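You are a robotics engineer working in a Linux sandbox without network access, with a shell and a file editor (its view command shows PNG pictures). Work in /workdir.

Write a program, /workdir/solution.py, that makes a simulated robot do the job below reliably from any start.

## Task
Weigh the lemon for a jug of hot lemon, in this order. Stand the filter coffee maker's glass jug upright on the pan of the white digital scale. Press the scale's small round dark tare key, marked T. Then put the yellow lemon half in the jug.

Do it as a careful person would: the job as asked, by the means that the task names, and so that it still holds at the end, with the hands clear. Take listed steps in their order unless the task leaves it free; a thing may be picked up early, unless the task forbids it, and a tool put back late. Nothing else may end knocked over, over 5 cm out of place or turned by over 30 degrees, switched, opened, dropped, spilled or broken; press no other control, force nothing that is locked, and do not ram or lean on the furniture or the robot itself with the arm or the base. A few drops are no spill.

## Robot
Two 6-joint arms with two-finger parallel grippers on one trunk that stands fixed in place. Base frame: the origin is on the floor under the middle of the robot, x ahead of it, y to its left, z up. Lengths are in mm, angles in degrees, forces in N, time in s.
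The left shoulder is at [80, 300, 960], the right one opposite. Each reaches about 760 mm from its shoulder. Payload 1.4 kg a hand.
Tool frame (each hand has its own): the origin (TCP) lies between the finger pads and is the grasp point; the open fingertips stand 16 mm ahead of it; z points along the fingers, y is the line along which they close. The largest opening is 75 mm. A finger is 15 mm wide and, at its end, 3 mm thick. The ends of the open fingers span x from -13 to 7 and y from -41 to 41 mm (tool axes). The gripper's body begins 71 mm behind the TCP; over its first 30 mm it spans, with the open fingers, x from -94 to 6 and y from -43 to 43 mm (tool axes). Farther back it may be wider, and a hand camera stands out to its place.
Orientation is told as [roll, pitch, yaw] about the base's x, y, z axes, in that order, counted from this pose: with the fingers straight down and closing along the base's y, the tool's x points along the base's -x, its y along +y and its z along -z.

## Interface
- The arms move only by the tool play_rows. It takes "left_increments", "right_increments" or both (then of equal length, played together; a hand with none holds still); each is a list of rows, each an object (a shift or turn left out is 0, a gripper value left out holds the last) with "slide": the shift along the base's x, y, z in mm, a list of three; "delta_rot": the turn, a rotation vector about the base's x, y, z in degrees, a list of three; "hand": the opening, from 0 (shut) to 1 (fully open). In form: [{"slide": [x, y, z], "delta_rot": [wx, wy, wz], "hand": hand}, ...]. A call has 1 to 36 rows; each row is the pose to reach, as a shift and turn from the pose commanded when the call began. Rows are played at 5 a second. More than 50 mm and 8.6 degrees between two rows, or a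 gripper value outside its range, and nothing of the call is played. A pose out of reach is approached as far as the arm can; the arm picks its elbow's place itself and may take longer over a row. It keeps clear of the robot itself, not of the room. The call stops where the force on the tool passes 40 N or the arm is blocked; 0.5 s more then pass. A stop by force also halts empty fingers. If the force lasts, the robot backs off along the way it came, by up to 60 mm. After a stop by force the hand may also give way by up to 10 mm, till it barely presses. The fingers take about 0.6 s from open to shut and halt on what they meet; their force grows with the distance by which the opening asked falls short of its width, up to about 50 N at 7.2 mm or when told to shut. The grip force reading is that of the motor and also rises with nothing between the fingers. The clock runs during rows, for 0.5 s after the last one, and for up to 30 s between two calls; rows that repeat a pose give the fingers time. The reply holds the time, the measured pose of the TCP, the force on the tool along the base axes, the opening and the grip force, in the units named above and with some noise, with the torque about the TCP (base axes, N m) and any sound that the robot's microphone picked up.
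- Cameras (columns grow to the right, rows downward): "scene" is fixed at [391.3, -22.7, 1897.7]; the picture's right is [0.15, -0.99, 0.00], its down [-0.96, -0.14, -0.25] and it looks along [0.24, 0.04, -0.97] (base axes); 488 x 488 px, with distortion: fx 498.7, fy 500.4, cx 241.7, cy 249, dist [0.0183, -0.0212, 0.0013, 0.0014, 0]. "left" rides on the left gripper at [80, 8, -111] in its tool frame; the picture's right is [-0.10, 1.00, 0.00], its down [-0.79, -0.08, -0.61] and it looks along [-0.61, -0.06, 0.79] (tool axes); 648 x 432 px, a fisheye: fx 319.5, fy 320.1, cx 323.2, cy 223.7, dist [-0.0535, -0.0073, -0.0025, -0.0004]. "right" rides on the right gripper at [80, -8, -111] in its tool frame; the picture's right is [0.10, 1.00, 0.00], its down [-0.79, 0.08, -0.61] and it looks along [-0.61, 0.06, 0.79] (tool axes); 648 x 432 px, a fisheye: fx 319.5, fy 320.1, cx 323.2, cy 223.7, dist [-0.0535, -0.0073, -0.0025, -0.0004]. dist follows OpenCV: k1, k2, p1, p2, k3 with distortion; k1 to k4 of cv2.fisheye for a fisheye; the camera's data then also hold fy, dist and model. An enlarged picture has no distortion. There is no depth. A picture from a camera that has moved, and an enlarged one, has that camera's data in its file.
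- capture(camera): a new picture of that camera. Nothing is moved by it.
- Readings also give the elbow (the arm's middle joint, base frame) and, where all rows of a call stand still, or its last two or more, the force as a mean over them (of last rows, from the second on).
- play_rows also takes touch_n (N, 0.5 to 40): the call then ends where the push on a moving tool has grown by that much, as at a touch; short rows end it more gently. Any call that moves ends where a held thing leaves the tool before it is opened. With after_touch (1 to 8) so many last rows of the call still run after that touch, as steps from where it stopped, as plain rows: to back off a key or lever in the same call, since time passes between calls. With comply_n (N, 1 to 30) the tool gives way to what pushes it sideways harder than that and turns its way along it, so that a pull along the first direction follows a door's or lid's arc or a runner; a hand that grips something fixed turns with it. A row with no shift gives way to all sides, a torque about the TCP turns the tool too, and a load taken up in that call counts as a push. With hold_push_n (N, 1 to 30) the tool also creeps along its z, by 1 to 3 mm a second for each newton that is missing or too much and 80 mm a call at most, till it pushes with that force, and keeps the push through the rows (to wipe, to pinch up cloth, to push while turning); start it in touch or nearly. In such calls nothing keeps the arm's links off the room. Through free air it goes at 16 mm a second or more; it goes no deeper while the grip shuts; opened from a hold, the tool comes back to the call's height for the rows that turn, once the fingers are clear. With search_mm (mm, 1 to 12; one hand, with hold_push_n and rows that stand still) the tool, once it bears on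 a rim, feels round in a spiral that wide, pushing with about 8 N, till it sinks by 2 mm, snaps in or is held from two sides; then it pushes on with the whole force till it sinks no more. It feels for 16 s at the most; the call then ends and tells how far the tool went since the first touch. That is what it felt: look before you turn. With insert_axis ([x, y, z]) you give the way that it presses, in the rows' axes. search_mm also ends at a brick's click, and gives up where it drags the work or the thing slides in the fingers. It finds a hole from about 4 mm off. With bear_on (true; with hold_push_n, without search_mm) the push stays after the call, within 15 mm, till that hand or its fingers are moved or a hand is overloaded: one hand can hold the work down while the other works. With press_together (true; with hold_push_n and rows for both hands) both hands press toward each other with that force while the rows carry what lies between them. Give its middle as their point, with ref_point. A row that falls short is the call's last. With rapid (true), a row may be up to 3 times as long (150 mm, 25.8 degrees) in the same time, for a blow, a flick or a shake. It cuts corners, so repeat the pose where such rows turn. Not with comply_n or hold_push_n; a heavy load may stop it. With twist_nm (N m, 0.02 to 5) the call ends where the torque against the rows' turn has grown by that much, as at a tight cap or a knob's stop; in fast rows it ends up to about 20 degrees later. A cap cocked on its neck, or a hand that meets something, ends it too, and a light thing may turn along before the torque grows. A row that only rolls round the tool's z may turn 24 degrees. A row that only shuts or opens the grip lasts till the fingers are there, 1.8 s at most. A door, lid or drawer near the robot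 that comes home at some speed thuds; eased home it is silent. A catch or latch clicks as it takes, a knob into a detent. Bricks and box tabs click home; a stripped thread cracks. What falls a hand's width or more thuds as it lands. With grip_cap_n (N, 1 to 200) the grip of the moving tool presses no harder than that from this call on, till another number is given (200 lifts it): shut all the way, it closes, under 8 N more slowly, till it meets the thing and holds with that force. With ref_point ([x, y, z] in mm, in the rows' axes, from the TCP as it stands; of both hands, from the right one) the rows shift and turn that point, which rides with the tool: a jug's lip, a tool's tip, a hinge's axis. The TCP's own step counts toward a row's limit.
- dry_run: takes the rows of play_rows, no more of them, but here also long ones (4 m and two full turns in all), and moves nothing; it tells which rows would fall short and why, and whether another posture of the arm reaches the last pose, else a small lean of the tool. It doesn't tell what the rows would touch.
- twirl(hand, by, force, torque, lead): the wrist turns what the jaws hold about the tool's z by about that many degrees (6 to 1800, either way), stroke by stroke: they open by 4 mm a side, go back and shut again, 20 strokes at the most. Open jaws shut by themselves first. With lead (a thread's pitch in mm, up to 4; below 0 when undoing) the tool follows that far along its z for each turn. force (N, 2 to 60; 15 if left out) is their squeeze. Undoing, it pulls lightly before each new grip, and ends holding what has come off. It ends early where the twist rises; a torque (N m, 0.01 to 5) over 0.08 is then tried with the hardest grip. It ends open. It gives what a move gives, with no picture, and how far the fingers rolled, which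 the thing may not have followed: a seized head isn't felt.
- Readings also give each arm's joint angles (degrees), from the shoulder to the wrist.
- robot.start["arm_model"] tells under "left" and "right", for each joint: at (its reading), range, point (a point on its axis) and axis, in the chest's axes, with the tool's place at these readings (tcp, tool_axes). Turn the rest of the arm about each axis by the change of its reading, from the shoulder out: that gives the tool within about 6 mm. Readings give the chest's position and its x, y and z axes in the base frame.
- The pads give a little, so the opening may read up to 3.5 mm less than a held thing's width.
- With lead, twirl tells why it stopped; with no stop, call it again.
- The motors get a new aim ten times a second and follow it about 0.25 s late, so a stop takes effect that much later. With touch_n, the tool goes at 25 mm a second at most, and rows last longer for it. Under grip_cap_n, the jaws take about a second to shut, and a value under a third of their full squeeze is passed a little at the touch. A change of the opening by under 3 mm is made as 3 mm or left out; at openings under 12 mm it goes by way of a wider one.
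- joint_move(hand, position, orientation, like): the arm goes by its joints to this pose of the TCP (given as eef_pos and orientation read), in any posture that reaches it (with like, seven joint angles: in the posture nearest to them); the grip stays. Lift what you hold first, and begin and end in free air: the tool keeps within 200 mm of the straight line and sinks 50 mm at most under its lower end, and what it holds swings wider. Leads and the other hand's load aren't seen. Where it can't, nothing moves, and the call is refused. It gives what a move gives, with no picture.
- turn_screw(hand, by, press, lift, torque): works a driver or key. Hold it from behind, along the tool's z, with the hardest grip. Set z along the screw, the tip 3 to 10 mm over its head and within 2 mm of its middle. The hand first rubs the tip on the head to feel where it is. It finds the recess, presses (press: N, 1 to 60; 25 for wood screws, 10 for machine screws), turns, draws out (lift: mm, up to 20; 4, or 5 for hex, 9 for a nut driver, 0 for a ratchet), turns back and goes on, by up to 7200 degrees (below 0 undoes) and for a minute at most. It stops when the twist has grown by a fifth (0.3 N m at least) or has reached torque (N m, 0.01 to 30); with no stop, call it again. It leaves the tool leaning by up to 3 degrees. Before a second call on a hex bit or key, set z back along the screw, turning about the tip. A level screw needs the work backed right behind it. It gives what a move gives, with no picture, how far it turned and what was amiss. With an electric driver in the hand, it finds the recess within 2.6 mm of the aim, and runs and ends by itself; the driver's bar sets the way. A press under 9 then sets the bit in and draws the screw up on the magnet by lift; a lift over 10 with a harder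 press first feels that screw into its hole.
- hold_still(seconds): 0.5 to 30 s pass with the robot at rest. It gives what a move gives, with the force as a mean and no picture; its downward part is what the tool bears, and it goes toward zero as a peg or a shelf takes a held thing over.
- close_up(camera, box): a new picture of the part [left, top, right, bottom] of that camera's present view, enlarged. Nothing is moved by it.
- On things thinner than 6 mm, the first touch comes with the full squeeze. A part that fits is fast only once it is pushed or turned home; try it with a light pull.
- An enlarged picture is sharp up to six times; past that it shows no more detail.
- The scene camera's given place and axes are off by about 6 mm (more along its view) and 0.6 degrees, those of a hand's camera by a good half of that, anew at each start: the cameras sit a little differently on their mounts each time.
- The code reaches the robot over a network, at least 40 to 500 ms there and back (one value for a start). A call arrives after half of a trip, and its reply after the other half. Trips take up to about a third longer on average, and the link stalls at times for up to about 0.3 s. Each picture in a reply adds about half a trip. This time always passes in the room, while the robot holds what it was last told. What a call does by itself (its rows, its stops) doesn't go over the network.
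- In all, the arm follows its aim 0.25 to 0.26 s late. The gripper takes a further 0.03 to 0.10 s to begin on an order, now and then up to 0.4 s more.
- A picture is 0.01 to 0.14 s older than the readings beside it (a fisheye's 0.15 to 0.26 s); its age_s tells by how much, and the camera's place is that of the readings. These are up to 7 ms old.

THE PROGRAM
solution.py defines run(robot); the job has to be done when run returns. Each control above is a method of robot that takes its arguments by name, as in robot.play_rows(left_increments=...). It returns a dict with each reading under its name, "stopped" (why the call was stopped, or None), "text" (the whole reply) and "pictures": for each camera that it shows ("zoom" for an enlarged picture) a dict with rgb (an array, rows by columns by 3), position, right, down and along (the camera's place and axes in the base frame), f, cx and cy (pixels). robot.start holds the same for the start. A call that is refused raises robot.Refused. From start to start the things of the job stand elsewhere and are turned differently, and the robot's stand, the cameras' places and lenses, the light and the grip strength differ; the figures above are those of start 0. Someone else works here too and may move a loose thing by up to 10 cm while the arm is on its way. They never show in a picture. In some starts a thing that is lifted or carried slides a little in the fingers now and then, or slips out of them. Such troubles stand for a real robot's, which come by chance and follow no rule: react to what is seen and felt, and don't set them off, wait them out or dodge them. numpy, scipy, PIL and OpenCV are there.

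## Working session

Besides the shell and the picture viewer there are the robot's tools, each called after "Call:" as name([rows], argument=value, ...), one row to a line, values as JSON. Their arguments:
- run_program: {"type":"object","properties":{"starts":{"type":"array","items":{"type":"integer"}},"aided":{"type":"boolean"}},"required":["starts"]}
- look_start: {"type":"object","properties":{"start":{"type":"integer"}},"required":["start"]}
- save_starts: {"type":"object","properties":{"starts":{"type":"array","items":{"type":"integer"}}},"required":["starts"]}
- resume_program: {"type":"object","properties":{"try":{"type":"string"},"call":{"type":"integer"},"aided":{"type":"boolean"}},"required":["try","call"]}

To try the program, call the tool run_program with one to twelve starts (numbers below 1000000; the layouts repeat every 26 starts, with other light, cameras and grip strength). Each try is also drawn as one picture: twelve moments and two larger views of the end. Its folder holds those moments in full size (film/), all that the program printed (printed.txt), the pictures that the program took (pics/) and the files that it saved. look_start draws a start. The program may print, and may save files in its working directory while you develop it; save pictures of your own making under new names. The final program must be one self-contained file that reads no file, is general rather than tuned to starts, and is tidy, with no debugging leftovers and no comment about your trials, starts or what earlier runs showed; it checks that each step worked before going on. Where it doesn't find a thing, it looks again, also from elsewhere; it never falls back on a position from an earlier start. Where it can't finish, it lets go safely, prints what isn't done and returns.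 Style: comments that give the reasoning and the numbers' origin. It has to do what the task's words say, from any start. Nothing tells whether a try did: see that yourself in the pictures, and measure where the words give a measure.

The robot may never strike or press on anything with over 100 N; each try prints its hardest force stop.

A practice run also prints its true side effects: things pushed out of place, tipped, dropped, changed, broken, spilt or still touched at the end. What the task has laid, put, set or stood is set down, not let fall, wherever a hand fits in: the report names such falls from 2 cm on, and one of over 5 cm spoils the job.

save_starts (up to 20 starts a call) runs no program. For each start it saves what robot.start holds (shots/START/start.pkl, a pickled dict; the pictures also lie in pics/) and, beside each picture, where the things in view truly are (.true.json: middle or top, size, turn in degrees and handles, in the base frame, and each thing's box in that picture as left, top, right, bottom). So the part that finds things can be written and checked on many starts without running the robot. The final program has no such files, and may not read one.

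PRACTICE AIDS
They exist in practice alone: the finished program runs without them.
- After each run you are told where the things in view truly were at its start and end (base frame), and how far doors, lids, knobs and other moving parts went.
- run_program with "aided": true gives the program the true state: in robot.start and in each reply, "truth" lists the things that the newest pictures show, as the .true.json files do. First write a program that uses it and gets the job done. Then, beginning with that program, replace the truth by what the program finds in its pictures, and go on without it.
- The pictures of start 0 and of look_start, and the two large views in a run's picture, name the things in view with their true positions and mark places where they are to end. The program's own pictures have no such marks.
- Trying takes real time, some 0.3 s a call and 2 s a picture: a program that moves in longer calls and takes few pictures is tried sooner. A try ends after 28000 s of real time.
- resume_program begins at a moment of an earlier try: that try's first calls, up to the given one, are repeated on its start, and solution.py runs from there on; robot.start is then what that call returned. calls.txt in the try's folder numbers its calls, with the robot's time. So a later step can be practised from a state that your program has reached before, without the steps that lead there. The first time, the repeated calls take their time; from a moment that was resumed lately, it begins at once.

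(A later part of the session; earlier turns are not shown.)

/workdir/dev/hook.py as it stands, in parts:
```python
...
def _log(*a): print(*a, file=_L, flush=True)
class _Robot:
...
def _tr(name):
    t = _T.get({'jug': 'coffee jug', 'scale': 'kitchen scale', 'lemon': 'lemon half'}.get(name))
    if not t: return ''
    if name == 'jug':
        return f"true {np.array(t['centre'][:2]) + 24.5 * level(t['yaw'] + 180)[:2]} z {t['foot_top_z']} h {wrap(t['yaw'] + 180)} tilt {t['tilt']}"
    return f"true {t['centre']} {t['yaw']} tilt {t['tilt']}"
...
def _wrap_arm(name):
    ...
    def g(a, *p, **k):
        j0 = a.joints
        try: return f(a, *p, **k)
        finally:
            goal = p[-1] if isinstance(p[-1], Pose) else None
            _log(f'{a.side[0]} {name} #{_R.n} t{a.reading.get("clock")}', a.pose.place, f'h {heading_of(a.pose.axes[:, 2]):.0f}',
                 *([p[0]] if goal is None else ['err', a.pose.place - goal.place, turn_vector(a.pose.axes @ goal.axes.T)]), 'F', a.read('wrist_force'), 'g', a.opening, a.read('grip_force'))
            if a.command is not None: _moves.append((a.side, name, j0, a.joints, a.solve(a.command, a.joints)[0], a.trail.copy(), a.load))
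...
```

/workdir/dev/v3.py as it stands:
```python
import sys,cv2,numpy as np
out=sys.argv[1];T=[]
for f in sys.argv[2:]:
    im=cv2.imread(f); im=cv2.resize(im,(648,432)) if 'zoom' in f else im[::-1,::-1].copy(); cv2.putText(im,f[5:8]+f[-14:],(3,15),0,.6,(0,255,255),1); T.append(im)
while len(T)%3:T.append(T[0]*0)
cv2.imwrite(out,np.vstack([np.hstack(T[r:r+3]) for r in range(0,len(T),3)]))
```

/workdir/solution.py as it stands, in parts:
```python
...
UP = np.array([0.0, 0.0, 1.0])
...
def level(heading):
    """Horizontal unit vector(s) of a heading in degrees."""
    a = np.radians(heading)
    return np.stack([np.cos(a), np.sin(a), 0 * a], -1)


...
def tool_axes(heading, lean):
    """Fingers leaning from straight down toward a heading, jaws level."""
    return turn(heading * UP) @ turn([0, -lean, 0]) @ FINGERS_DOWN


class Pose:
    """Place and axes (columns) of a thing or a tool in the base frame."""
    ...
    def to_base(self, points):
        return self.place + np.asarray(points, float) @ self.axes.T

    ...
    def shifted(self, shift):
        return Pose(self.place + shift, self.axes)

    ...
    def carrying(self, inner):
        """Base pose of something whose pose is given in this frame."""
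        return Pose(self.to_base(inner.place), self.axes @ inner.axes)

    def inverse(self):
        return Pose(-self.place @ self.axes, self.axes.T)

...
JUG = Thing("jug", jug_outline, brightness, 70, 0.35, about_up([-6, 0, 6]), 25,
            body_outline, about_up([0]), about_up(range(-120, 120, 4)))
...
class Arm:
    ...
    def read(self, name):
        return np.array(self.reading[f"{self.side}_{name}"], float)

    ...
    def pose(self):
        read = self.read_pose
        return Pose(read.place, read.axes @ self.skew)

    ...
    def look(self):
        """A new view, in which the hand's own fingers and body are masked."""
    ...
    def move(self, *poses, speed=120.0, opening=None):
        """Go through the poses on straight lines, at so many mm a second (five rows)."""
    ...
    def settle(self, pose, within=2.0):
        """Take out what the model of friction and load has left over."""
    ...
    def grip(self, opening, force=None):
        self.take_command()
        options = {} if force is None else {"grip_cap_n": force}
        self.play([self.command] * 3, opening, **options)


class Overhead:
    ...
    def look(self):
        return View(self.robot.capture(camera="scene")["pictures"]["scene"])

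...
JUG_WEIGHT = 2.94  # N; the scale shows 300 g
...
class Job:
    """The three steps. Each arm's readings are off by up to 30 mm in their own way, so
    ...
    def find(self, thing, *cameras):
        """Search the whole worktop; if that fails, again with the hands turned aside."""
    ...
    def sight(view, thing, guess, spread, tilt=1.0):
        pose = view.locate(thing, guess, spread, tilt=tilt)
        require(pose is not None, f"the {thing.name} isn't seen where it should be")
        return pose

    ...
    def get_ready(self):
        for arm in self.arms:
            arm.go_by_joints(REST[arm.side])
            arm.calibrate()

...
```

```bash
cd /workdir; head -40 runs/011_start0/log.txt | cut -c1-200; python dev/o.py 011_start0 all
```

```text
l go_by_joints #1 t1.4 [461.3 251.  967.9] h 0 err [ 1.3  1.  -2.1] [ 0.4  0.9 -0.1] F [ 4.6 -0.4 -0.2] g 74.9 0.1
  see #2 v0 fingers 0.51 [463.1 250.4 966.4] h 179.1 tilt 115.9  
r go_by_joints #4 t4.1 [ 401.8 -299.9  970.2] h -0 err [1.8 0.1 0.2] [-0.3  0.2  0. ] F [ 5.2 -0.4  2.6] g 74.9 0.1
  see #5 v1 fingers 0.69 [ 390.5 -297.8  974.3] h -179.7 tilt 135.2  
  see #7 v2 scale 0.79 [641.5 -53.1 819.8] h -0.2 tilt 0.1 true [660.0, -48.0, 799.0] -90.0 tilt 0 
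l move #8 t9.3 [460.2 249.6 970.3] h 0 err [ 0.2 -0.4  0.3] [0.1 0.1 0.1] F [ 3.4 -0.9 -0.3] g 74.9 0.1
  see #9 v3 jug 0.65 [754.4 246.1 846.3] h 10.6 tilt 0.1 true [764.  256.1] z [828.0, 956.0] h 12.0 tilt 0 
l move #10 t14.1 [545.2 206.8 972.1] h 11 err [ 0.   0.1 -1.4] [-0.   0.  -0.1] F [-6.5  1.8  1.1] g 74.9 0.0
  see #11 v4 jug 0.61 [756.4 246.6 844.4] h 11.3 tilt 1.0 true [764.  256.1] z [828.0, 956.0] h 12.0 tilt 0 
l move #12 t17.0 [615.5 220.5 935.7] h 11 err [0.1 0.5 0.2] [ 0.1 -0.2 -0.4] F [-3.9 -0.7  3.4] g 74.9 0.1
  see #13 v5 jug 0.58 [755.1 251.3 844.3] h 11.5 tilt 1.1 true [764.  256.1] z [828.0, 956.0] h 12.0 tilt 0 
l move #14 t19.7 [668.6 236.4 935.6] h 11 err [ 0.5  1.  -0.2] [ 0.1 -0.2 -0.3] F [-4.8  0.8  0.6] g 74.9 0.0
  see #15 v6 jug 0.60 [756.2 252.8 845.3] h 11.0 tilt 1.0 true [764.  256.1] z [828.0, 956.0] h 12.0 tilt 0 
l settle #15 t19.7 [668.6 236.4 935.6] h 11 err [ 0.1 -0.3 -0.5] [-0.5  0.1  0.2] F [-4.8  0.8  0.6] g 74.9 0.0
l grip #16 t22.1 [668.5 236.  934.9] h 11 0 F [-4.8  0.2  1.4] g 14.7 50.1
l move #17 t23.8 [670.3 236.4 943.9] h 11 err [1.8 0.4 2. ] [ 0.1 -0.6  0. ] F [-0.3  0.4 -5.1] g 14.4 49.8
l settle #20 t27.5 [668.4 236.5 944. ] h 11 err [-0.1  0.5  2.1] [-0.1 -0.5  0. ] F [-2.1 -0.1 -1. ] g 14.4 49.9
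l move #21 t31.0 [531.3 208.  947.8] h 11 err [ 3.2 -0.7  5.9] [-0.6 -1.3 -0.2] F [ 7.7 -1.5 -5.9] g 14.4 49.6
l move #22 t33.9 [553.9 199.3 950.9] h -30 err [3.1 0.9 7.8] [-0.1 -1.7  0.4] F [-4.3  0.  -1.8] g 14.4 50.0
r move #23 t37.3 [ 463.1 -238.5  968. ] h 58 err [-0.8  0.8 -2. ] [0.1 0.2 0.1] F [-3.6  2.1 -1.4] g 74.9 0.1
  see #24 v7 jug 0.30 [672.9 129.5 859.8] h 25.0 tilt 9.6 true [605.2 171.8] z [781.0, 985.0] h -30.0 tilt 30 NONE
SETBACK the jug isn't seen where it should be
Traceback (most recent call last):
  File "solution.py", line 1083, in run
    try: _run(_R)
         ~~~~^^^^
  File "solution.py", line 1009, in run
    step()
    ~~~~^^
  File "solution.py", line 789, in stand_jug
    self.set_jug(carrier, watcher, held, spot)
    ~~~~~~~~~~~~^^^^^^^^^^^^^^^^^^^^^^^^^^^^^^
  File "solution.py", line 861, in set_jug
    seen = watch()
  File "solution.py", line 851, in watch
    return self.jug_on_scale(watcher, jug, tilt=5.0)
           ~~~~~~~~~~~~~~~~~^^^^^^^^^^^^^^^^^^^^^^^^
  File "solution.py", line 1070, in jos
    p = _jos(s, *a, **k); o = ''
  File "solution.py", line 745, in jug_on_scale
```

View /workdir/dev/a.png

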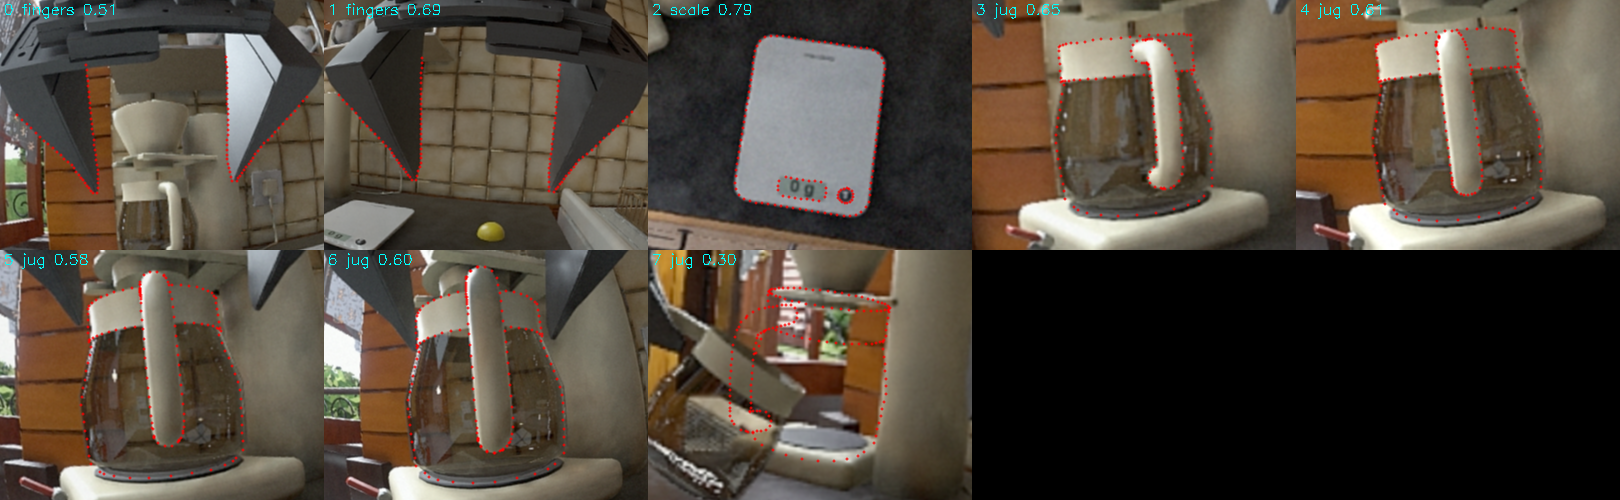

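View /workdir/runs/011_start0/film.png

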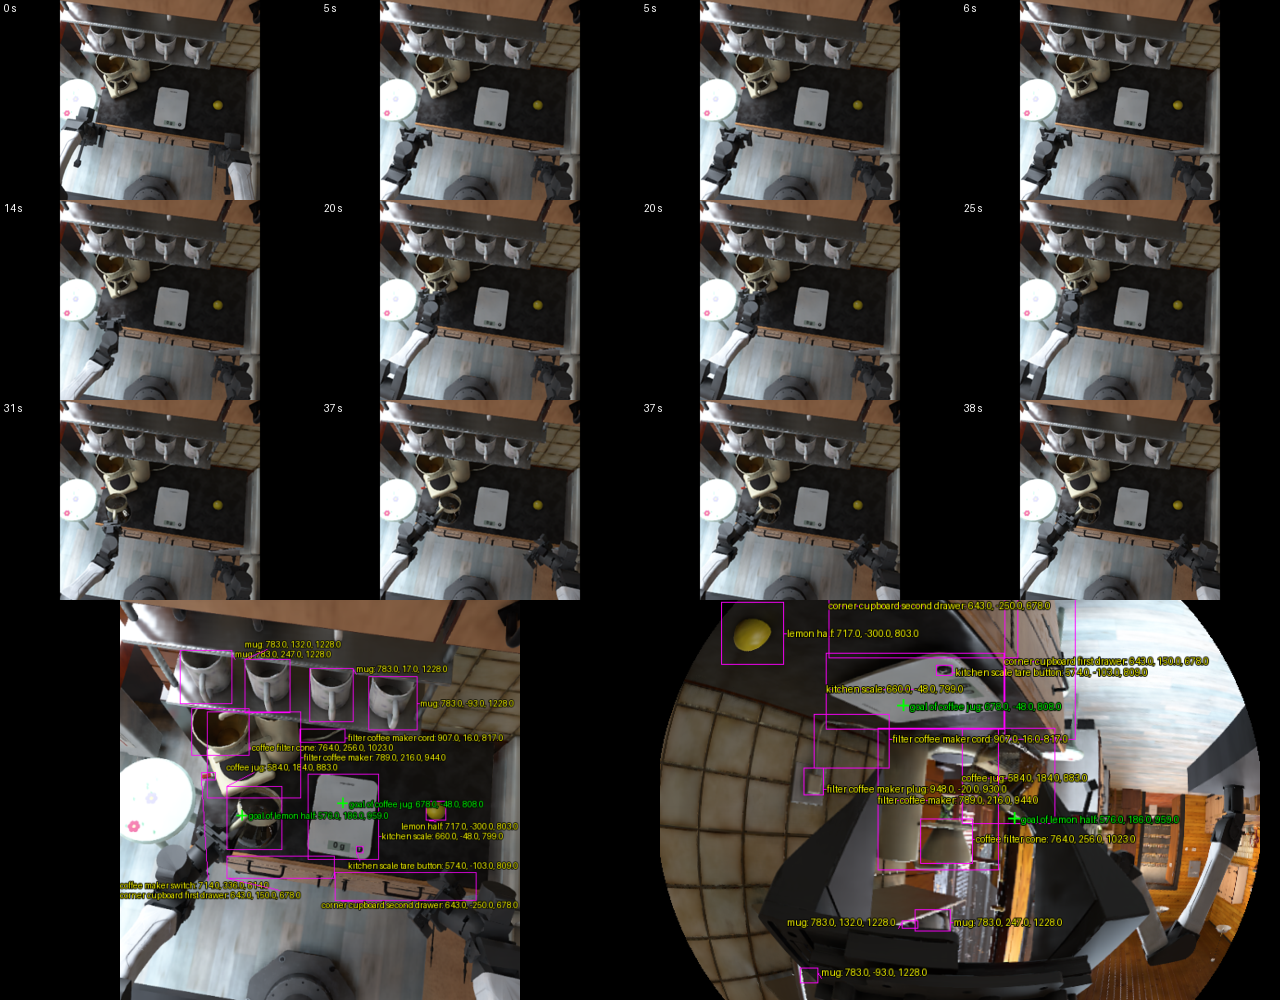

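```bash
cd /workdir; ls runs/011_start0/pics runs/011_start0/film; cat runs/011_start0/calls.txt | tail -12 | cut -c1-200; python - <<'E'
import cv2,numpy as np,glob
a=cv2.imread(sorted(glob.glob('/workdir/runs/011_start0/pics/*right.png'))[-1])[::-1,::-1]
cv2.imwrite('/workdir/dev/b.png',cv2.resize(a[120:400,120:520],None,fx=3,fy=3,interpolation=cv2.INTER_CUBIC))
E
```

```text
runs/011_start0/film:
00_0s.png
01_5s.png
02_5s.png
03_6s.png
04_14s.png
05_20s.png
06_20s.png
07_25s.png
08_31s.png
09_37s.png
10_37s.png
11_38s.png

runs/011_start0/pics:
000_left.json
000_left.png
000_right.json
000_right.png
000_scene.json
000_scene.png
002_left.json
002_left.png
003_left.json
003_left.png
005_right.json
005_right.png
006_right.json
006_right.png
008_scene.json
008_scene.png
010_left.json
010_left.png
013_left.json
013_left.png
015_left.json
015_left.png
018_left.json
018_left.png
030_right.json
030_right.png
13 17.3 s capture
14 19.7 s play_rows
15 20.0 s capture
16 22.1 s play_rows
17 23.8 s play_rows
18 25.0 s play_rows
19 26.2 s play_rows
20 27.5 s play_rows
21 31.0 s play_rows
22 33.9 s play_rows
23 37.3 s play_rows
24 37.6 s capture
```

View /workdir/dev/b.png

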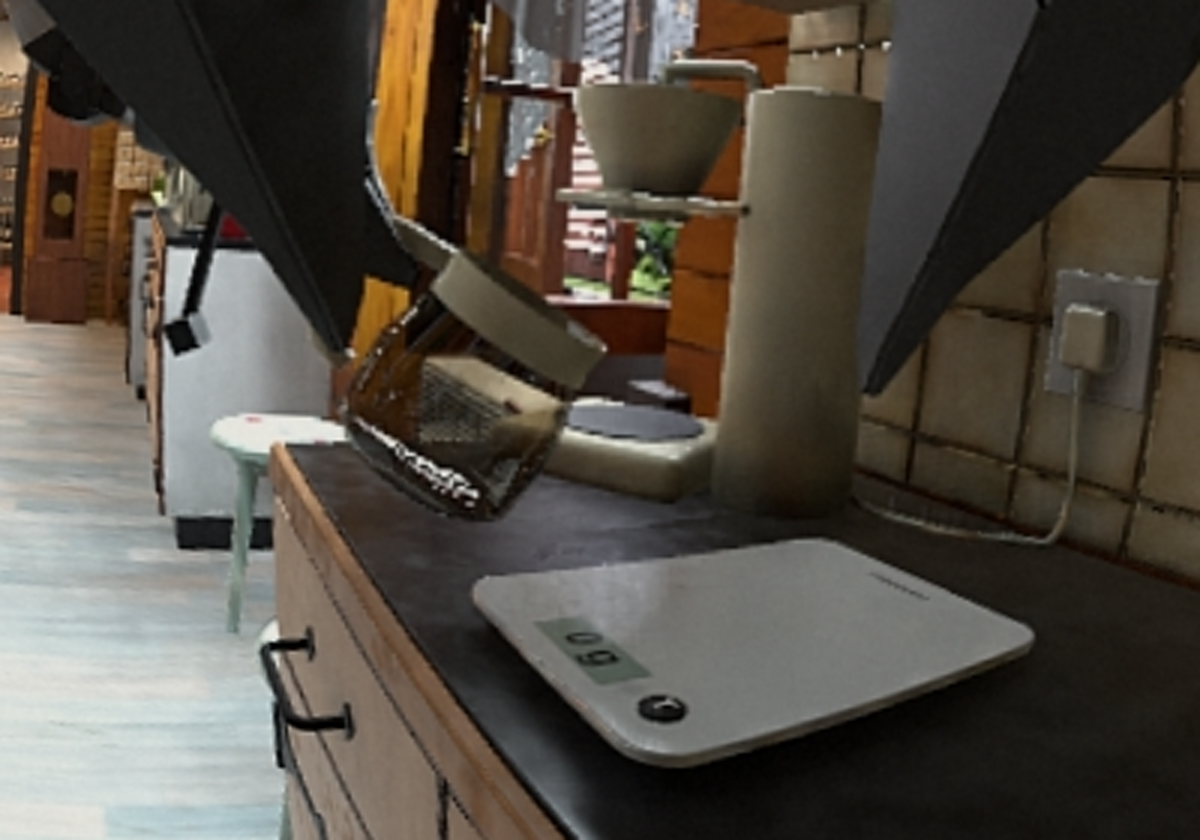

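```bash
cd /workdir; cat > dev/x1.py <<'E'


def run(robot):
    job = Job(robot); job.get_ready(); a = job.left
    job.jug = job.find(JUG, a)
    def tilt(tag):
        robot.capture(camera='left'); t = _T['coffee jug']; _log('>>', tag, 'tilt', t['tilt'], t['centre'], 'g', a.opening)
    first = True
    for r, z, lean in (80, 66, 75), (80, 66, 75), (80, 80, 75), (75, 92, 75), (88, 92, 75), (72, 108, 80), (82, 108, 80), (90, 66, 75), (78, 76, 65), (76, 84, 75):
        G = Pose([-r, 0, z], tool_axes(0, lean))
        for back, spread in ([(125, 40)] if first else []) + [(55, 40), (10, 15)]:
            a.move(job.jug.carrying(G.shifted([-back, 0, 0])), speed=80)
            job.jug = job.sight(a.look(), JUG, job.jug, spread)
        a.move(job.jug.carrying(G), speed=40); a.settle(job.jug.carrying(G)); a.grip(0, force=200)
        held = a.pose.inverse().carrying(job.jug); g = held.inverse()
        _log('>> grip', r, z, lean, g.place)
        a.load = -JUG_WEIGHT * UP, held.to_base([-8, 0, 60])
        if first:
            a.move(job.jug.shifted(7 * UP).carrying(g), speed=20)
            job.jug = job.jug.shifted(-140 * level(job.jug.heading))
            a.move(job.jug.shifted(7 * UP).carrying(g), speed=60); tilt('out')
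            job.jug = job.jug.shifted(-38 * UP); first = False
        else:
            a.move(job.jug.shifted(35 * UP).carrying(g), speed=40); tilt('up')
            a.move(*[job.jug.shifted(h * UP).carrying(g) for h in (65, 25, 65, 25, 65, 35)], speed=200); tilt('shaken')
        a.move(job.jug.carrying(g), speed=30); a.load = None; a.move(job.jug.shifted(-3 * UP).carrying(g), speed=30); tilt('down')
        a.grip(75)
E
cat src/*.py dev/x1.py dev/hook.py > solution.py
```

```text
(no output)
```

Call:
run_program(starts=[0], aided=true)

```text
start 0: the program ran to its end; ended at 38 s after 25 calls; force stops 0; side effects: none; picture: runs/012_start0/film.png
truly, at the start (base frame, mm): coffee jug middle [740.0, 251.0, 892.0], turned -168.0 degrees; kitchen scale pan top [678.0, -48.0, 808.0], turned -90.0 degrees; kitchen scale tare button middle [574.0, -103.0, 809.0], slid to -0.0 (shut 0.0, open 2.0); lemon half middle [717.0, -300.0, 803.0], turned 47.0 degrees; corner cupboard second drawer middle [643.0, -250.0, 678.0], slid to 0.0 (shut 0.0, open 266.0); coffee maker switch middle [714.0, 336.0, 814.0], turned to 0.0 degrees (shut 0.0, open 50.0); corner cupboard first drawer middle [643.0, 150.0, 678.0], slid to 0.0 (shut 0.0, open 266.0); kitchen scale middle [660.0, -48.0, 799.0], turned -90.0 degrees; coffee filter cone middle [764.0, 256.0, 1023.0], turned -148.0 degrees; filter coffee maker middle [789.0, 216.0, 944.0], turned -148.0 degrees
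truly, at the end (base frame, mm): coffee jug middle [608.0, 223.0, 858.0], turned -168.0 degrees; kitchen scale pan top [678.0, -48.0, 808.0], turned -90.0 degrees; kitchen scale tare button middle [574.0, -103.0, 809.0], slid to -0.0 (shut 0.0, open 2.0); lemon half middle [717.0, -300.0, 803.0], turned 47.0 degrees; corner cupboard first drawer middle [643.0, 150.0, 678.0], slid to 0.0 (shut 0.0, open 266.0); coffee maker switch middle [714.0, 336.0, 814.0], turned to 0.0 degrees (shut 0.0, open 50.0); filter coffee maker middle [789.0, 216.0, 944.0], turned -148.0 degrees; kitchen scale middle [660.0, -48.0, 799.0], turned -90.0 degrees; coffee filter cone middle [764.0, 256.0, 1023.0], turned -148.0 degrees; corner cupboard second drawer middle [643.0, -250.0, 678.0], slid to 0.0 (shut 0.0, open 266.0)
truly, parts that move: kitchen scale tare button slides from 0 (shut) to 2 (open) mm: -0 at the start, -0 to -0 on the way, -0 at the end; corner cupboard second drawer slides from 0 (shut) to 266 (open) mm: 0 at the start, 0 to 0 on the way, 0 at the end; coffee maker switch turns from 0 (shut) to 50 (open) degrees: 0 at the start, 0 to 0 on the way, 0 at the end; corner cupboard first drawer slides from 0 (shut) to 266 (open) mm: 0 at the start, 0 to 0 on the way, 0 at the end
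EXC Setback("the jug isn't seen where it should be")
```

```bash
cd /workdir; grep -E '>>|STOP|SETB|heard' runs/012_start0/log.txt | cut -c1-200
```

```text
>> grip 80 66 75 [-79.1  -0.7  67. ]
>> out tilt 9 [606.0, 226.0, 878.0] g 15.4
>> down tilt 29 [613.0, 220.0, 859.0] g 15.4
SETBACK the jug isn't seen where it should be
```

```bash
cd /workdir; sed -n '8,40p' runs/012_start0/log.txt | cut -c1-200; python dev/v3.py dev/a.png $(ls runs/012_start0/pics/*left.png | tail -6)
```

```text
  see #10 v3 jug 0.53 [758.1 246.4 844.8] h 10.9 tilt 1.3 true [764.  256.1] z [828.0, 956.0] h 12.0 tilt 0 
l move #11 t15.2 [625.9 222.3 911.2] h 10 err [ 0.4 -0.1 -0.1] [-0.1  0.  -0.1] F [-3.9  0.1  1.8] g 74.9 0.1
  see #12 v4 jug 0.54 [753.4 251.6 843.4] h 11.4 tilt 1.0 true [764.  256.1] z [828.0, 956.0] h 12.0 tilt 0 
l move #13 t17.9 [665.8 234.3 909.9] h 11 err [ 0.8 -0.6  0.4] [-0.2 -0.1  0. ] F [-5.3  0.7  1.2] g 74.9 0.1
  see #14 v5 jug 0.55 [747.6 250.6 840.7] h 10.7 tilt 1.7 true [764.  256.1] z [828.0, 956.0] h 12.0 tilt 0 
l move #15 t19.9 [671.7 236.4 909.9] h 10 err [ 1.1 -0.5  1.2] [ 0.1  0.1 -0.2] F [-0.7 -0.9  1.4] g 74.9 0.0
l settle #15 t19.9 [671.7 236.4 909.9] h 10 err [ 1.1 -0.5  1.2] [ 0.1  0.1 -0.2] F [-0.7 -0.9  1.4] g 74.9 0.0
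l grip #16 t21.8 [671.6 236.4 909.7] h 10 0 F [-4.4 -0.3  0.6] g 13.4 49.8
>> grip 80 66 75 [-79.1  -0.7  67. ]
l move #17 t23.4 [672.1 237.2 914.2] h 10 err [ 0.5  0.8 -2.5] [ 0.2 -0.2  0.1] F [-1.  -0.6 -6.7] g 13.4 50.6
l move #18 t26.8 [541.3 207.8 931.9] h 10 err [ 7.3 -2.6 15.2] [-1.1 -3.5 -0.1] F [ 5.4 -0.2 -0.1] g 15.4 50.0
>> out tilt 9 [606.0, 226.0, 878.0] g 15.4
l move #20 t30.6 [546.8 202.1 911.8] h 10 err [12.8 -8.3 40.1] [-2.5 -8.1  0.1] F [-3.6 -0.6  3.4] g 15.4 49.7
l move #21 t33.2 [538.6 196.9 888.2] h 8 err [  4.6 -13.5  19.5] [-1.6 -3.9 -2.1] F [-4.9 -2.7  5.8] g 15.4 49.6
>> down tilt 29 [613.0, 220.0, 859.0] g 15.4
l grip #23 t35.5 [533.6 210.  866.7] h 10 75 F [0.4 0.3 2.1] g 74.9 0.0
l move #24 t37.3 [478.1 200.  871.1] h 10 err [-0.9 -0.7 -1.1] [-0.1  0.3 -0.1] F [ 3.5 -0.9 -1.3] g 74.9 0.1
  see #25 v6 jug 0.25 [644.8 206.8 790.8] h 5.0 tilt 1.7 true [632.  228.1] z [751.0, 964.0] h 12.0 tilt 32 NONE
SETBACK the jug isn't seen where it should be
Traceback (most recent call last):
  File "solution.py", line 1110, in run
    try: _run(_R)
         ~~~~^^^^
  File "solution.py", line 1022, in run
    job.jug = job.sight(a.look(), JUG, job.jug, spread)
              ~~~~~~~~~^^^^^^^^^^^^^^^^^^^^^^^^^^^^^^^^
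  File "solution.py", line 739, in sight
    require(pose is not None, f"the {thing.name} isn't seen where it should be")
    ~~~~~~~^^^^^^^^^^^^^^^^^^^^^^^^^^^^^^^^^^^^^^^^^^^^^^^^^^^^^^^^^^^^^^^^^^^^^
  File "solution.py", line 710, in require
    raise Setback(complaint)
<run_path>.Setback: the jug isn't seen where it should be
```

View /workdir/dev/a.png

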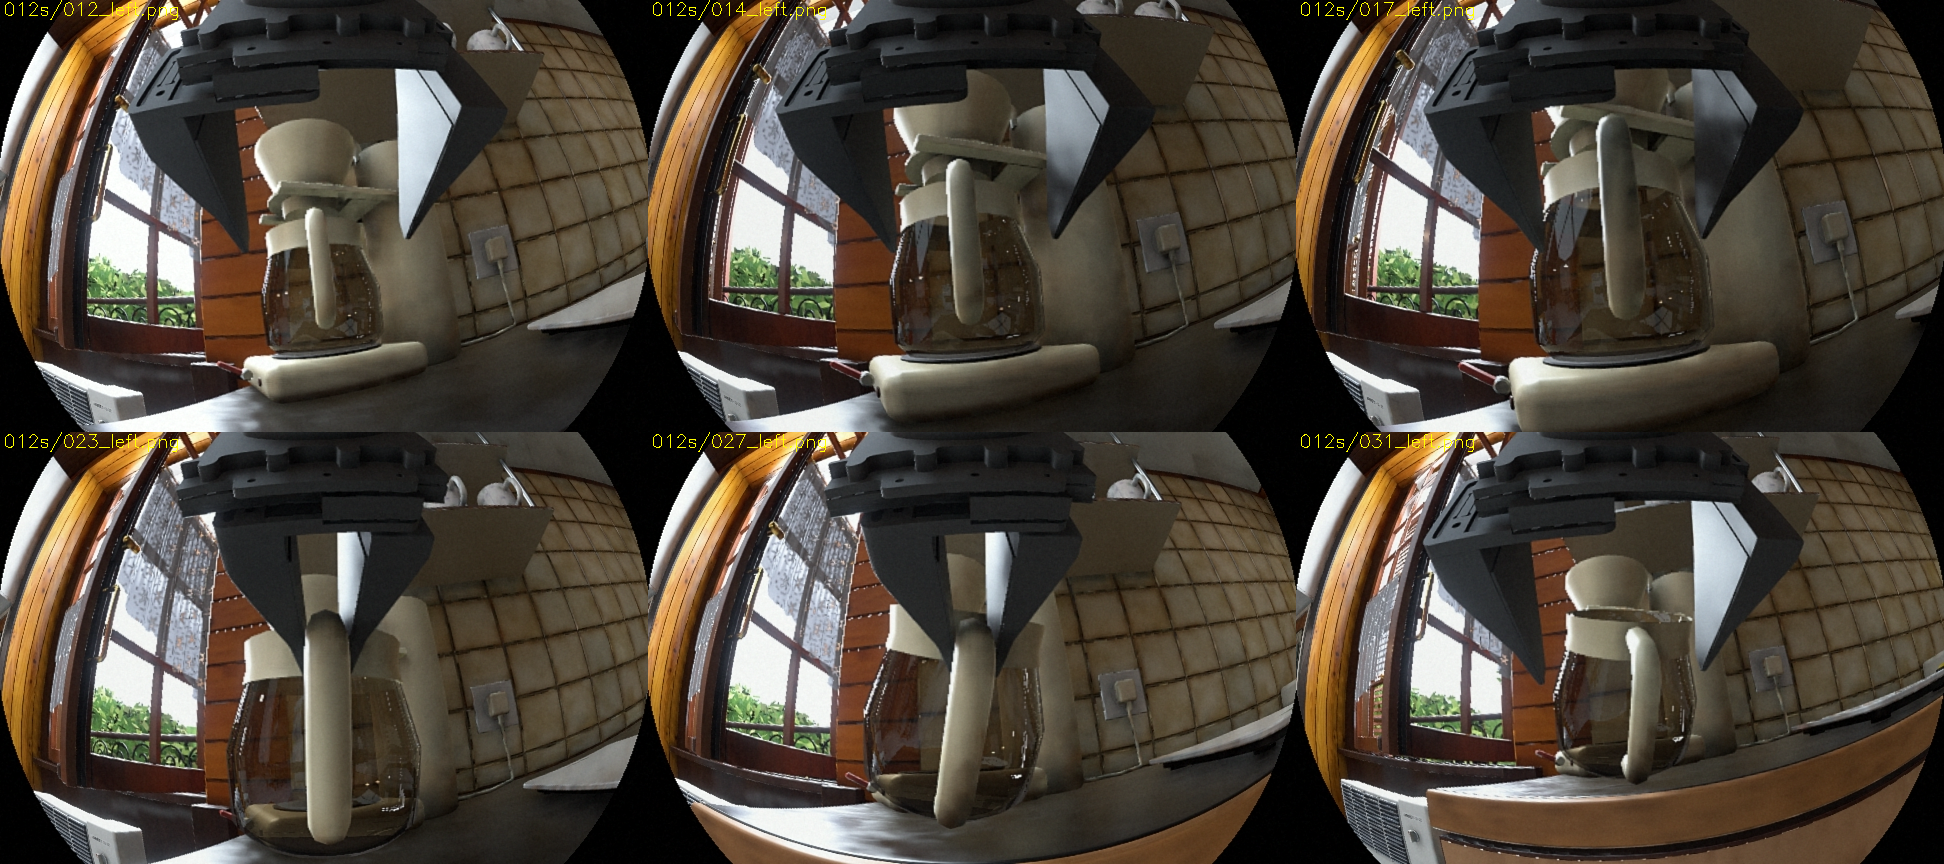

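```bash
cd /workdir; cat > dev/x1.py <<'E'


def run(robot):
    job = Job(robot); job.get_ready(); a = job.left
    job.jug = job.find(JUG, a)
    def tilt(tag):
        robot.capture(camera='left'); t = _T['coffee jug']
        _log('>>', tag, 'tilt', t['tilt'], t['centre'], 'rel', np.array(t['centre']) - a.pose.place, 'g', a.opening, a.read('wrist_force')[2])
    G = Pose([-80, 0, 66], tool_axes(0, 75))
    for back, spread in [(125, 40), (55, 40)]:
        a.move(job.jug.carrying(G.shifted([-back, 0, 0])), speed=80)
        job.jug = job.sight(a.look(), JUG, job.jug, spread)
    a.move(job.jug.carrying(G), speed=40); a.settle(job.jug.carrying(G)); a.grip(0, force=200)
    held = a.pose.inverse().carrying(job.jug); g = held.inverse(); tilt('grip')
    a.load = -JUG_WEIGHT * UP, held.to_base([-8, 0, 60])
    for d in 0, 30, 60, 90, 120, 140:
        a.move(job.jug.shifted(8 * UP - d * level(job.jug.heading)).carrying(g), speed=40); tilt(d)
    for i in range(3):
        a.move(job.jug.shifted(8 * UP - 140 * level(job.jug.heading) + [0, -100 * ((i + 1) % 2), 0]).carrying(g), speed=80); tilt('side')
E
cat src/*.py dev/x1.py dev/hook.py > solution.py
```

```text
(no output)
```

Call:
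run_program(starts=[0,1,2,3], aided=true)

```text
start 0: the program ran to its end; ended at 42 s after 33 calls; force stops 0; side effects: coffee jug is still touched; picture: runs/013_start0/film.png
truly, at the start (base frame, mm): coffee jug middle [740.0, 251.0, 892.0], turned -168.0 degrees; kitchen scale pan top [678.0, -48.0, 808.0], turned -90.0 degrees; kitchen scale tare button middle [574.0, -103.0, 809.0], slid to -0.0 (shut 0.0, open 2.0); lemon half middle [717.0, -300.0, 803.0], turned 47.0 degrees; corner cupboard second drawer middle [643.0, -250.0, 678.0], slid to 0.0 (shut 0.0, open 266.0); coffee maker switch middle [714.0, 336.0, 814.0], turned to 0.0 degrees (shut 0.0, open 50.0); corner cupboard first drawer middle [643.0, 150.0, 678.0], slid to 0.0 (shut 0.0, open 266.0); kitchen scale middle [660.0, -48.0, 799.0], turned -90.0 degrees; coffee filter cone middle [764.0, 256.0, 1023.0], turned -148.0 degrees; filter coffee maker middle [789.0, 216.0, 944.0], turned -148.0 degrees
truly, at the end (base frame, mm): coffee jug middle [604.0, 127.0, 900.0], turned -168.0 degrees; kitchen scale pan top [678.0, -48.0, 808.0], turned -90.0 degrees; kitchen scale tare button middle [574.0, -103.0, 809.0], slid to -0.0 (shut 0.0, open 2.0); lemon half middle [717.0, -300.0, 803.0], turned 47.0 degrees; kitchen scale middle [660.0, -48.0, 799.0], turned -90.0 degrees; corner cupboard first drawer middle [643.0, 150.0, 678.0], slid to 0.0 (shut 0.0, open 266.0); filter coffee maker middle [789.0, 216.0, 944.0], turned -148.0 degrees; coffee filter cone middle [764.0, 256.0, 1023.0], turned -148.0 degrees; coffee maker switch middle [714.0, 336.0, 814.0], turned to 0.0 degrees (shut 0.0, open 50.0); filter coffee maker cord middle [907.0, 16.0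, 817.0]; corner cupboard second drawer middle [643.0, -250.0, 678.0], slid to 0.0 (shut 0.0, open 266.0); mug middle [783.0, 132.0, 1228.0], turned -170.0 degrees; filter coffee maker plug middle [948.0, -20.0, 930.0], turned -90.0 degrees; mug middle [783.0, 17.0, 1228.0], turned -170.0 degrees; mug middle [783.0, 247.0, 1228.0], turned -170.0 degrees
truly, parts that move: kitchen scale tare button slides from 0 (shut) to 2 (open) mm: -0 at the start, -0 to -0 on the way, -0 at the end; corner cupboard second drawer slides from 0 (shut) to 266 (open) mm: 0 at the start, 0 to 0 on the way, 0 at the end; coffee maker switch turns from 0 (shut) to 50 (open) degrees: 0 at the start, 0 to 0 on the way, 0 at the end; corner cupboard first drawer slides from 0 (shut) to 266 (open) mm: 0 at the start, 0 to 0 on the way, 0 at the end

start 1: the program ran to its end; ended at 46 s after 33 calls; force stops 0; side effects: coffee jug is still touched; picture: runs/013_start1/film.png
truly, at the start (base frame, mm): coffee jug middle [740.0, 251.0, 892.0], turned -168.0 degrees; kitchen scale pan top [606.0, -100.0, 808.0], turned -90.0 degrees; kitchen scale tare button middle [502.0, -155.0, 809.0], slid to -0.0 (shut 0.0, open 2.0); lemon half middle [563.0, -288.0, 803.0], turned -143.0 degrees; kitchen scale middle [588.0, -100.0, 799.0], turned -90.0 degrees; corner cupboard second drawer middle [643.0, -250.0, 678.0], slid to 0.0 (shut 0.0, open 266.0); coffee maker switch middle [714.0, 336.0, 814.0], turned to 0.0 degrees (shut 0.0, open 50.0); corner cupboard first drawer middle [643.0, 150.0, 678.0], slid to 0.0 (shut 0.0, open 266.0); coffee filter cone middle [764.0, 256.0, 1023.0], turned -148.0 degrees; filter coffee maker middle [789.0, 216.0, 944.0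], turned -148.0 degrees
truly, at the end (base frame, mm): coffee jug middle [603.0, 126.0, 894.0], turned -169.0 degrees; kitchen scale pan top [606.0, -100.0, 808.0], turned -90.0 degrees; kitchen scale tare button middle [502.0, -155.0, 809.0], slid to -0.0 (shut 0.0, open 2.0); lemon half middle [563.0, -288.0, 803.0], turned -143.0 degrees; kitchen scale middle [588.0, -100.0, 799.0], turned -90.0 degrees; corner cupboard first drawer middle [643.0, 150.0, 678.0], slid to 0.0 (shut 0.0, open 266.0); filter coffee maker middle [789.0, 216.0, 944.0], turned -148.0 degrees; coffee maker switch middle [714.0, 336.0, 814.0], turned to 0.0 degrees (shut 0.0, open 50.0); coffee filter cone middle [764.0, 256.0, 1023.0], turned -148.0 degrees; corner cupboard second drawer middle [643.0, -250.0, 678.0], slid to 0.0 (shut 0.0, open 266.0); filter coffee maker cord middle [907.0, 16.0, 817.0]; mug middle [783.0, 132.0, 1228.0], turned -170.0 degrees; filter coffee maker plug middle [948.0, -20.0, 930.0], turned -90.0 degrees; mug middle [783.0, 17.0, 1228.0], turned -170.0 degrees; mug middle [783.0, 247.0, 1228.0], turned -170.0 degrees
truly, parts that move: kitchen scale tare button slides from 0 (shut) to 2 (open) mm: -0 at the start, -0 to -0 on the way, -0 at the end; corner cupboard second drawer slides from 0 (shut) to 266 (open) mm: 0 at the start, 0 to 0 on the way, 0 at the end; coffee maker switch turns from 0 (shut) to 50 (open) degrees: 0 at the start, 0 to 0 on the way, 0 at the end; corner cupboard first drawer slides from 0 (shut) to 266 (open) mm: 0 at the start, 0 to 0 on the way, 0 at the end

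start 2: the program ran to its end; ended at 43 s after 33 calls; force stops 0; side effects: coffee jug is still touched; picture: runs/013_start2/film.png
truly, at the start (base frame, mm): coffee jug middle [740.0, 251.0, 892.0], turned -168.0 degrees; kitchen scale pan top [678.0, -147.0, 808.0], turned -90.0 degrees; kitchen scale tare button middle [574.0, -202.0, 809.0], slid to -0.0 (shut 0.0, open 2.0); lemon half middle [644.0, -383.0, 803.0], turned -22.0 degrees; kitchen scale middle [660.0, -147.0, 799.0], turned -90.0 degrees; corner cupboard second drawer middle [643.0, -250.0, 678.0], slid to 0.0 (shut 0.0, open 266.0); coffee maker switch middle [714.0, 336.0, 814.0], turned to 0.0 degrees (shut 0.0, open 50.0); corner cupboard first drawer middle [643.0, 150.0, 678.0], slid to 0.0 (shut 0.0, open 266.0); coffee filter cone middle [764.0, 256.0, 1023.0], turned -148.0 degrees; filter coffee maker middle [789.0, 216.0, 944.0], turned -148.0 degrees
truly, at the end (base frame, mm): coffee jug middle [603.0, 122.0, 897.0], turned -167.0 degrees; kitchen scale pan top [678.0, -147.0, 808.0], turned -90.0 degrees; kitchen scale tare button middle [574.0, -202.0, 809.0], slid to -0.0 (shut 0.0, open 2.0); lemon half middle [644.0, -383.0, 803.0], turned -22.0 degrees; corner cupboard first drawer middle [643.0, 150.0, 678.0], slid to 0.0 (shut 0.0, open 266.0); filter coffee maker middle [789.0, 216.0, 944.0], turned -148.0 degrees; coffee filter cone middle [764.0, 256.0, 1023.0], turned -148.0 degrees; kitchen scale middle [660.0, -147.0, 799.0], turned -90.0 degrees; coffee maker switch middle [714.0, 336.0, 814.0], turned to 0.0 degrees (shut 0.0, open 50.0); corner cupboard second drawer middle [643.0, -250.0, 678.0], slid to 0.0 (shut 0.0, open 266.0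); filter coffee maker cord middle [907.0, 16.0, 817.0]; mug middle [783.0, 132.0, 1228.0], turned -170.0 degrees; filter coffee maker plug middle [948.0, -20.0, 930.0], turned -90.0 degrees; mug middle [783.0, 17.0, 1228.0], turned -170.0 degrees; mug middle [783.0, 247.0, 1228.0], turned -170.0 degrees
truly, parts that move: kitchen scale tare button slides from 0 (shut) to 2 (open) mm: -0 at the start, -0 to -0 on the way, -0 at the end; corner cupboard second drawer slides from 0 (shut) to 266 (open) mm: 0 at the start, 0 to 0 on the way, 0 at the end; coffee maker switch turns from 0 (shut) to 50 (open) degrees: 0 at the start, 0 to 0 on the way, 0 at the end; corner cupboard first drawer slides from 0 (shut) to 266 (open) mm: 0 at the start, 0 to 0 on the way, 0 at the end

start 3: the program ran to its end; ended at 38 s after 33 calls; force stops 0; side effects: coffee jug is still touched; picture: runs/013_start3/film.png
truly, at the start (base frame, mm): coffee jug middle [690.0, 251.0, 892.0], turned -168.0 degrees; kitchen scale pan top [628.0, -190.0, 808.0], turned -90.0 degrees; kitchen scale tare button middle [524.0, -245.0, 809.0], slid to -0.0 (shut 0.0, open 2.0); lemon half middle [710.0, -395.0, 803.0], turned 178.0 degrees; kitchen scale middle [610.0, -190.0, 799.0], turned -90.0 degrees; coffee maker switch middle [664.0, 336.0, 814.0], turned to 0.0 degrees (shut 0.0, open 50.0); corner cupboard second drawer middle [593.0, -250.0, 678.0], slid to 0.0 (shut 0.0, open 266.0); corner cupboard first drawer middle [593.0, 150.0, 678.0], slid to 0.0 (shut 0.0, open 266.0); coffee filter cone middle [714.0, 256.0, 1023.0], turned -148.0 degrees; filter coffee maker middle [739.0, 216.0, 944.0], turned -148.0 degrees
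truly, at the end (base frame, mm): coffee jug middle [551.0, 127.0, 892.0], turned -168.0 degrees; kitchen scale pan top [628.0, -190.0, 808.0], turned -90.0 degrees; kitchen scale tare button middle [524.0, -245.0, 809.0], slid to -0.0 (shut 0.0, open 2.0); lemon half middle [710.0, -395.0, 803.0], turned 178.0 degrees; corner cupboard first drawer middle [593.0, 150.0, 678.0], slid to 0.0 (shut 0.0, open 266.0); filter coffee maker middle [739.0, 216.0, 944.0], turned -148.0 degrees; coffee filter cone middle [714.0, 256.0, 1023.0], turned -148.0 degrees; kitchen scale middle [610.0, -190.0, 799.0], turned -90.0 degrees; coffee maker switch middle [664.0, 336.0, 814.0], turned to 0.0 degrees (shut 0.0, open 50.0); corner cupboard second drawer middle [593.0, -250.0, 678.0], slid to 0.0 (shut 0.0, open 266.0); filter coffee maker cord middle [857.0, 16.0, 817.0]; mug middle [733.0, 132.0, 1228.0], turned -170.0 degrees; mug middle [733.0, 17.0, 1228.0], turned -170.0 degrees; filter coffee maker plug middle [898.0, -20.0, 930.0], turned -90.0 degrees; mug middle [733.0, 247.0, 1228.0], turned -170.0 degrees
truly, parts that move: kitchen scale tare button slides from 0 (shut) to 2 (open) mm: -0 at the start, -0 to -0 on the way, -0 at the end; coffee maker switch turns from 0 (shut) to 50 (open) degrees: 0 at the start, 0 to 0 on the way, 0 at the end; corner cupboard second drawer slides from 0 (shut) to 266 (open) mm: 0 at the start, 0 to 0 on the way, 0 at the end; corner cupboard first drawer slides from 0 (shut) to 266 (open) mm: 0 at the start, 0 to 0 on the way, 0 at the end
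```

```bash
cd /workdir; for d in runs/013_*; do echo $d; grep -E '>>|STOP|SETB|heard' $d/log.txt | cut -c1-200; done
```

```text
runs/013_start0
>> grip tilt 0 [740.0, 251.0, 892.0] rel [ 65.2  14.  -15.6] g 13.1 0.8
>> 0 tilt 0 [740.0, 250.0, 893.0] rel [ 64.4  12.7 -18.8] g 13.1 -6.2
>> 30 tilt 1 [710.0, 247.0, 893.0] rel [ 64.6  15.8 -18.9] g 13.1 -5.2
>> 60 tilt 1 [681.0, 241.0, 894.0] rel [ 65.1  16.3 -18.5] g 13.1 -4.3
>> 90 tilt 1 [650.0, 236.0, 894.0] rel [ 64.6  16.8 -18. ] g 13.1 -4.9
>> 120 tilt 1 [621.0, 230.0, 895.0] rel [ 64.8  17.  -17.6] g 13.1 -4.3
>> 140 tilt 1 [603.0, 225.0, 895.0] rel [ 65.7  16.2 -17.7] g 13.1 -5.2
>> side tilt 1 [605.0, 126.0, 901.0] rel [ 67.   18.2 -14.8] g 13.1 -0.5
>> side tilt 1 [602.0, 225.0, 896.0] rel [ 64.9  14.7 -17.3] g 13.1 -2.7
>> side tilt 1 [604.0, 127.0, 900.0] rel [ 67.   19.1 -14.9] g 13.1 -0.9
runs/013_start1
>> grip tilt 0 [740.0, 251.0, 892.0] rel [69.4 15.2 -9.6] g 13.4 1.2
>> 0 tilt 1 [739.0, 252.0, 893.0] rel [ 68.2  16.6 -14.2] g 13.4 -6.4
>> 30 tilt 2 [710.0, 248.0, 894.0] rel [ 69.4  17.9 -14.8] g 13.4 -5.1
>> 60 tilt 2 [680.0, 242.0, 895.0] rel [ 68.7  17.9 -14.2] g 13.4 -6.1
>> 90 tilt 2 [651.0, 235.0, 895.0] rel [ 69.1  16.7 -13.2] g 13.4 -4.9
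>> 120 tilt 2 [622.0, 230.0, 892.0] rel [ 69.6  16.2 -14.2] g 13.4 -5.8
>> 140 tilt 5 [602.0, 226.0, 890.0] rel [ 69.4  16.3 -16.7] g 13.4 -4.4
>> side tilt 4 [603.0, 126.0, 894.0] rel [ 70.7  16.8 -15.6] g 13.4 -1.5
>> side tilt 5 [601.0, 226.0, 889.0] rel [ 69.   13.8 -17.5] g 13.4 -4.5
>> side tilt 4 [603.0, 126.0, 894.0] rel [ 70.6  16.6 -16.5] g 13.4 -1.9
runs/013_start2
>> grip tilt 0 [740.0, 250.0, 892.0] rel [56.7 15.7  4.6] g 13.3 2.2
>> 0 tilt 0 [739.0, 251.0, 894.0] rel [56.  16.7  2. ] g 13.3 -6.8
>> 30 tilt 1 [708.0, 247.0, 893.0] rel [56.5 18.3  1.7] g 13.3 -1.8
>> 60 tilt 1 [679.0, 242.0, 893.0] rel [56.2 18.1  1.4] g 13.3 -4.4
>> 90 tilt 1 [650.0, 235.0, 893.0] rel [56.3 17.5  1.6] g 13.3 -4.2
>> 120 tilt 1 [621.0, 228.0, 895.0] rel [57.2 16.9  2. ] g 13.3 -4.1
>> 140 tilt 1 [601.0, 225.0, 895.0] rel [56.6 17.1  2.2] g 13.3 -5.1
>> side tilt 1 [604.0, 122.0, 897.0] rel [58.2 16.3  1.3] g 13.3 -1.2
>> side tilt 1 [601.0, 223.0, 895.0] rel [56.2 14.4  2. ] g 13.3 -4.3
>> side tilt 1 [603.0, 122.0, 897.0] rel [58.1 16.5  1.2] g 13.3 -1.4
runs/013_start3
>> grip tilt 0 [690.0, 250.0, 892.0] rel [ 64.6  12.6 -15.1] g 13.0 1.0
>> 0 tilt 0 [690.0, 251.0, 895.0] rel [ 64.3  13.9 -19.5] g 13.0 -7.0
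>> 30 tilt 0 [659.0, 248.0, 895.0] rel [ 64.   16.5 -18.6] g 13.0 -4.3
>> 60 tilt 1 [630.0, 242.0, 895.0] rel [ 63.9  17.1 -17.8] g 13.0 -4.9
>> 90 tilt 0 [601.0, 238.0, 897.0] rel [ 64.3  17.4 -17.1] g 13.0 -5.1
>> 120 tilt 1 [573.0, 230.0, 896.0] rel [ 65.1  17.6 -16.5] g 13.0 -3.9
>> 140 tilt 1 [554.0, 226.0, 899.0] rel [ 64.7  18.  -16.1] g 13.0 -5.7
>> side tilt 9 [552.0, 126.0, 890.0] rel [ 63.3  18.6 -24.7] g 13.0 -5.6
>> side tilt 9 [550.0, 224.0, 887.0] rel [ 63.   15.1 -27.9] g 13.0 -5.4
>> side tilt 8 [551.0, 127.0, 892.0] rel [ 64.1  19.1 -24.7] g 13.0 -1.7
```

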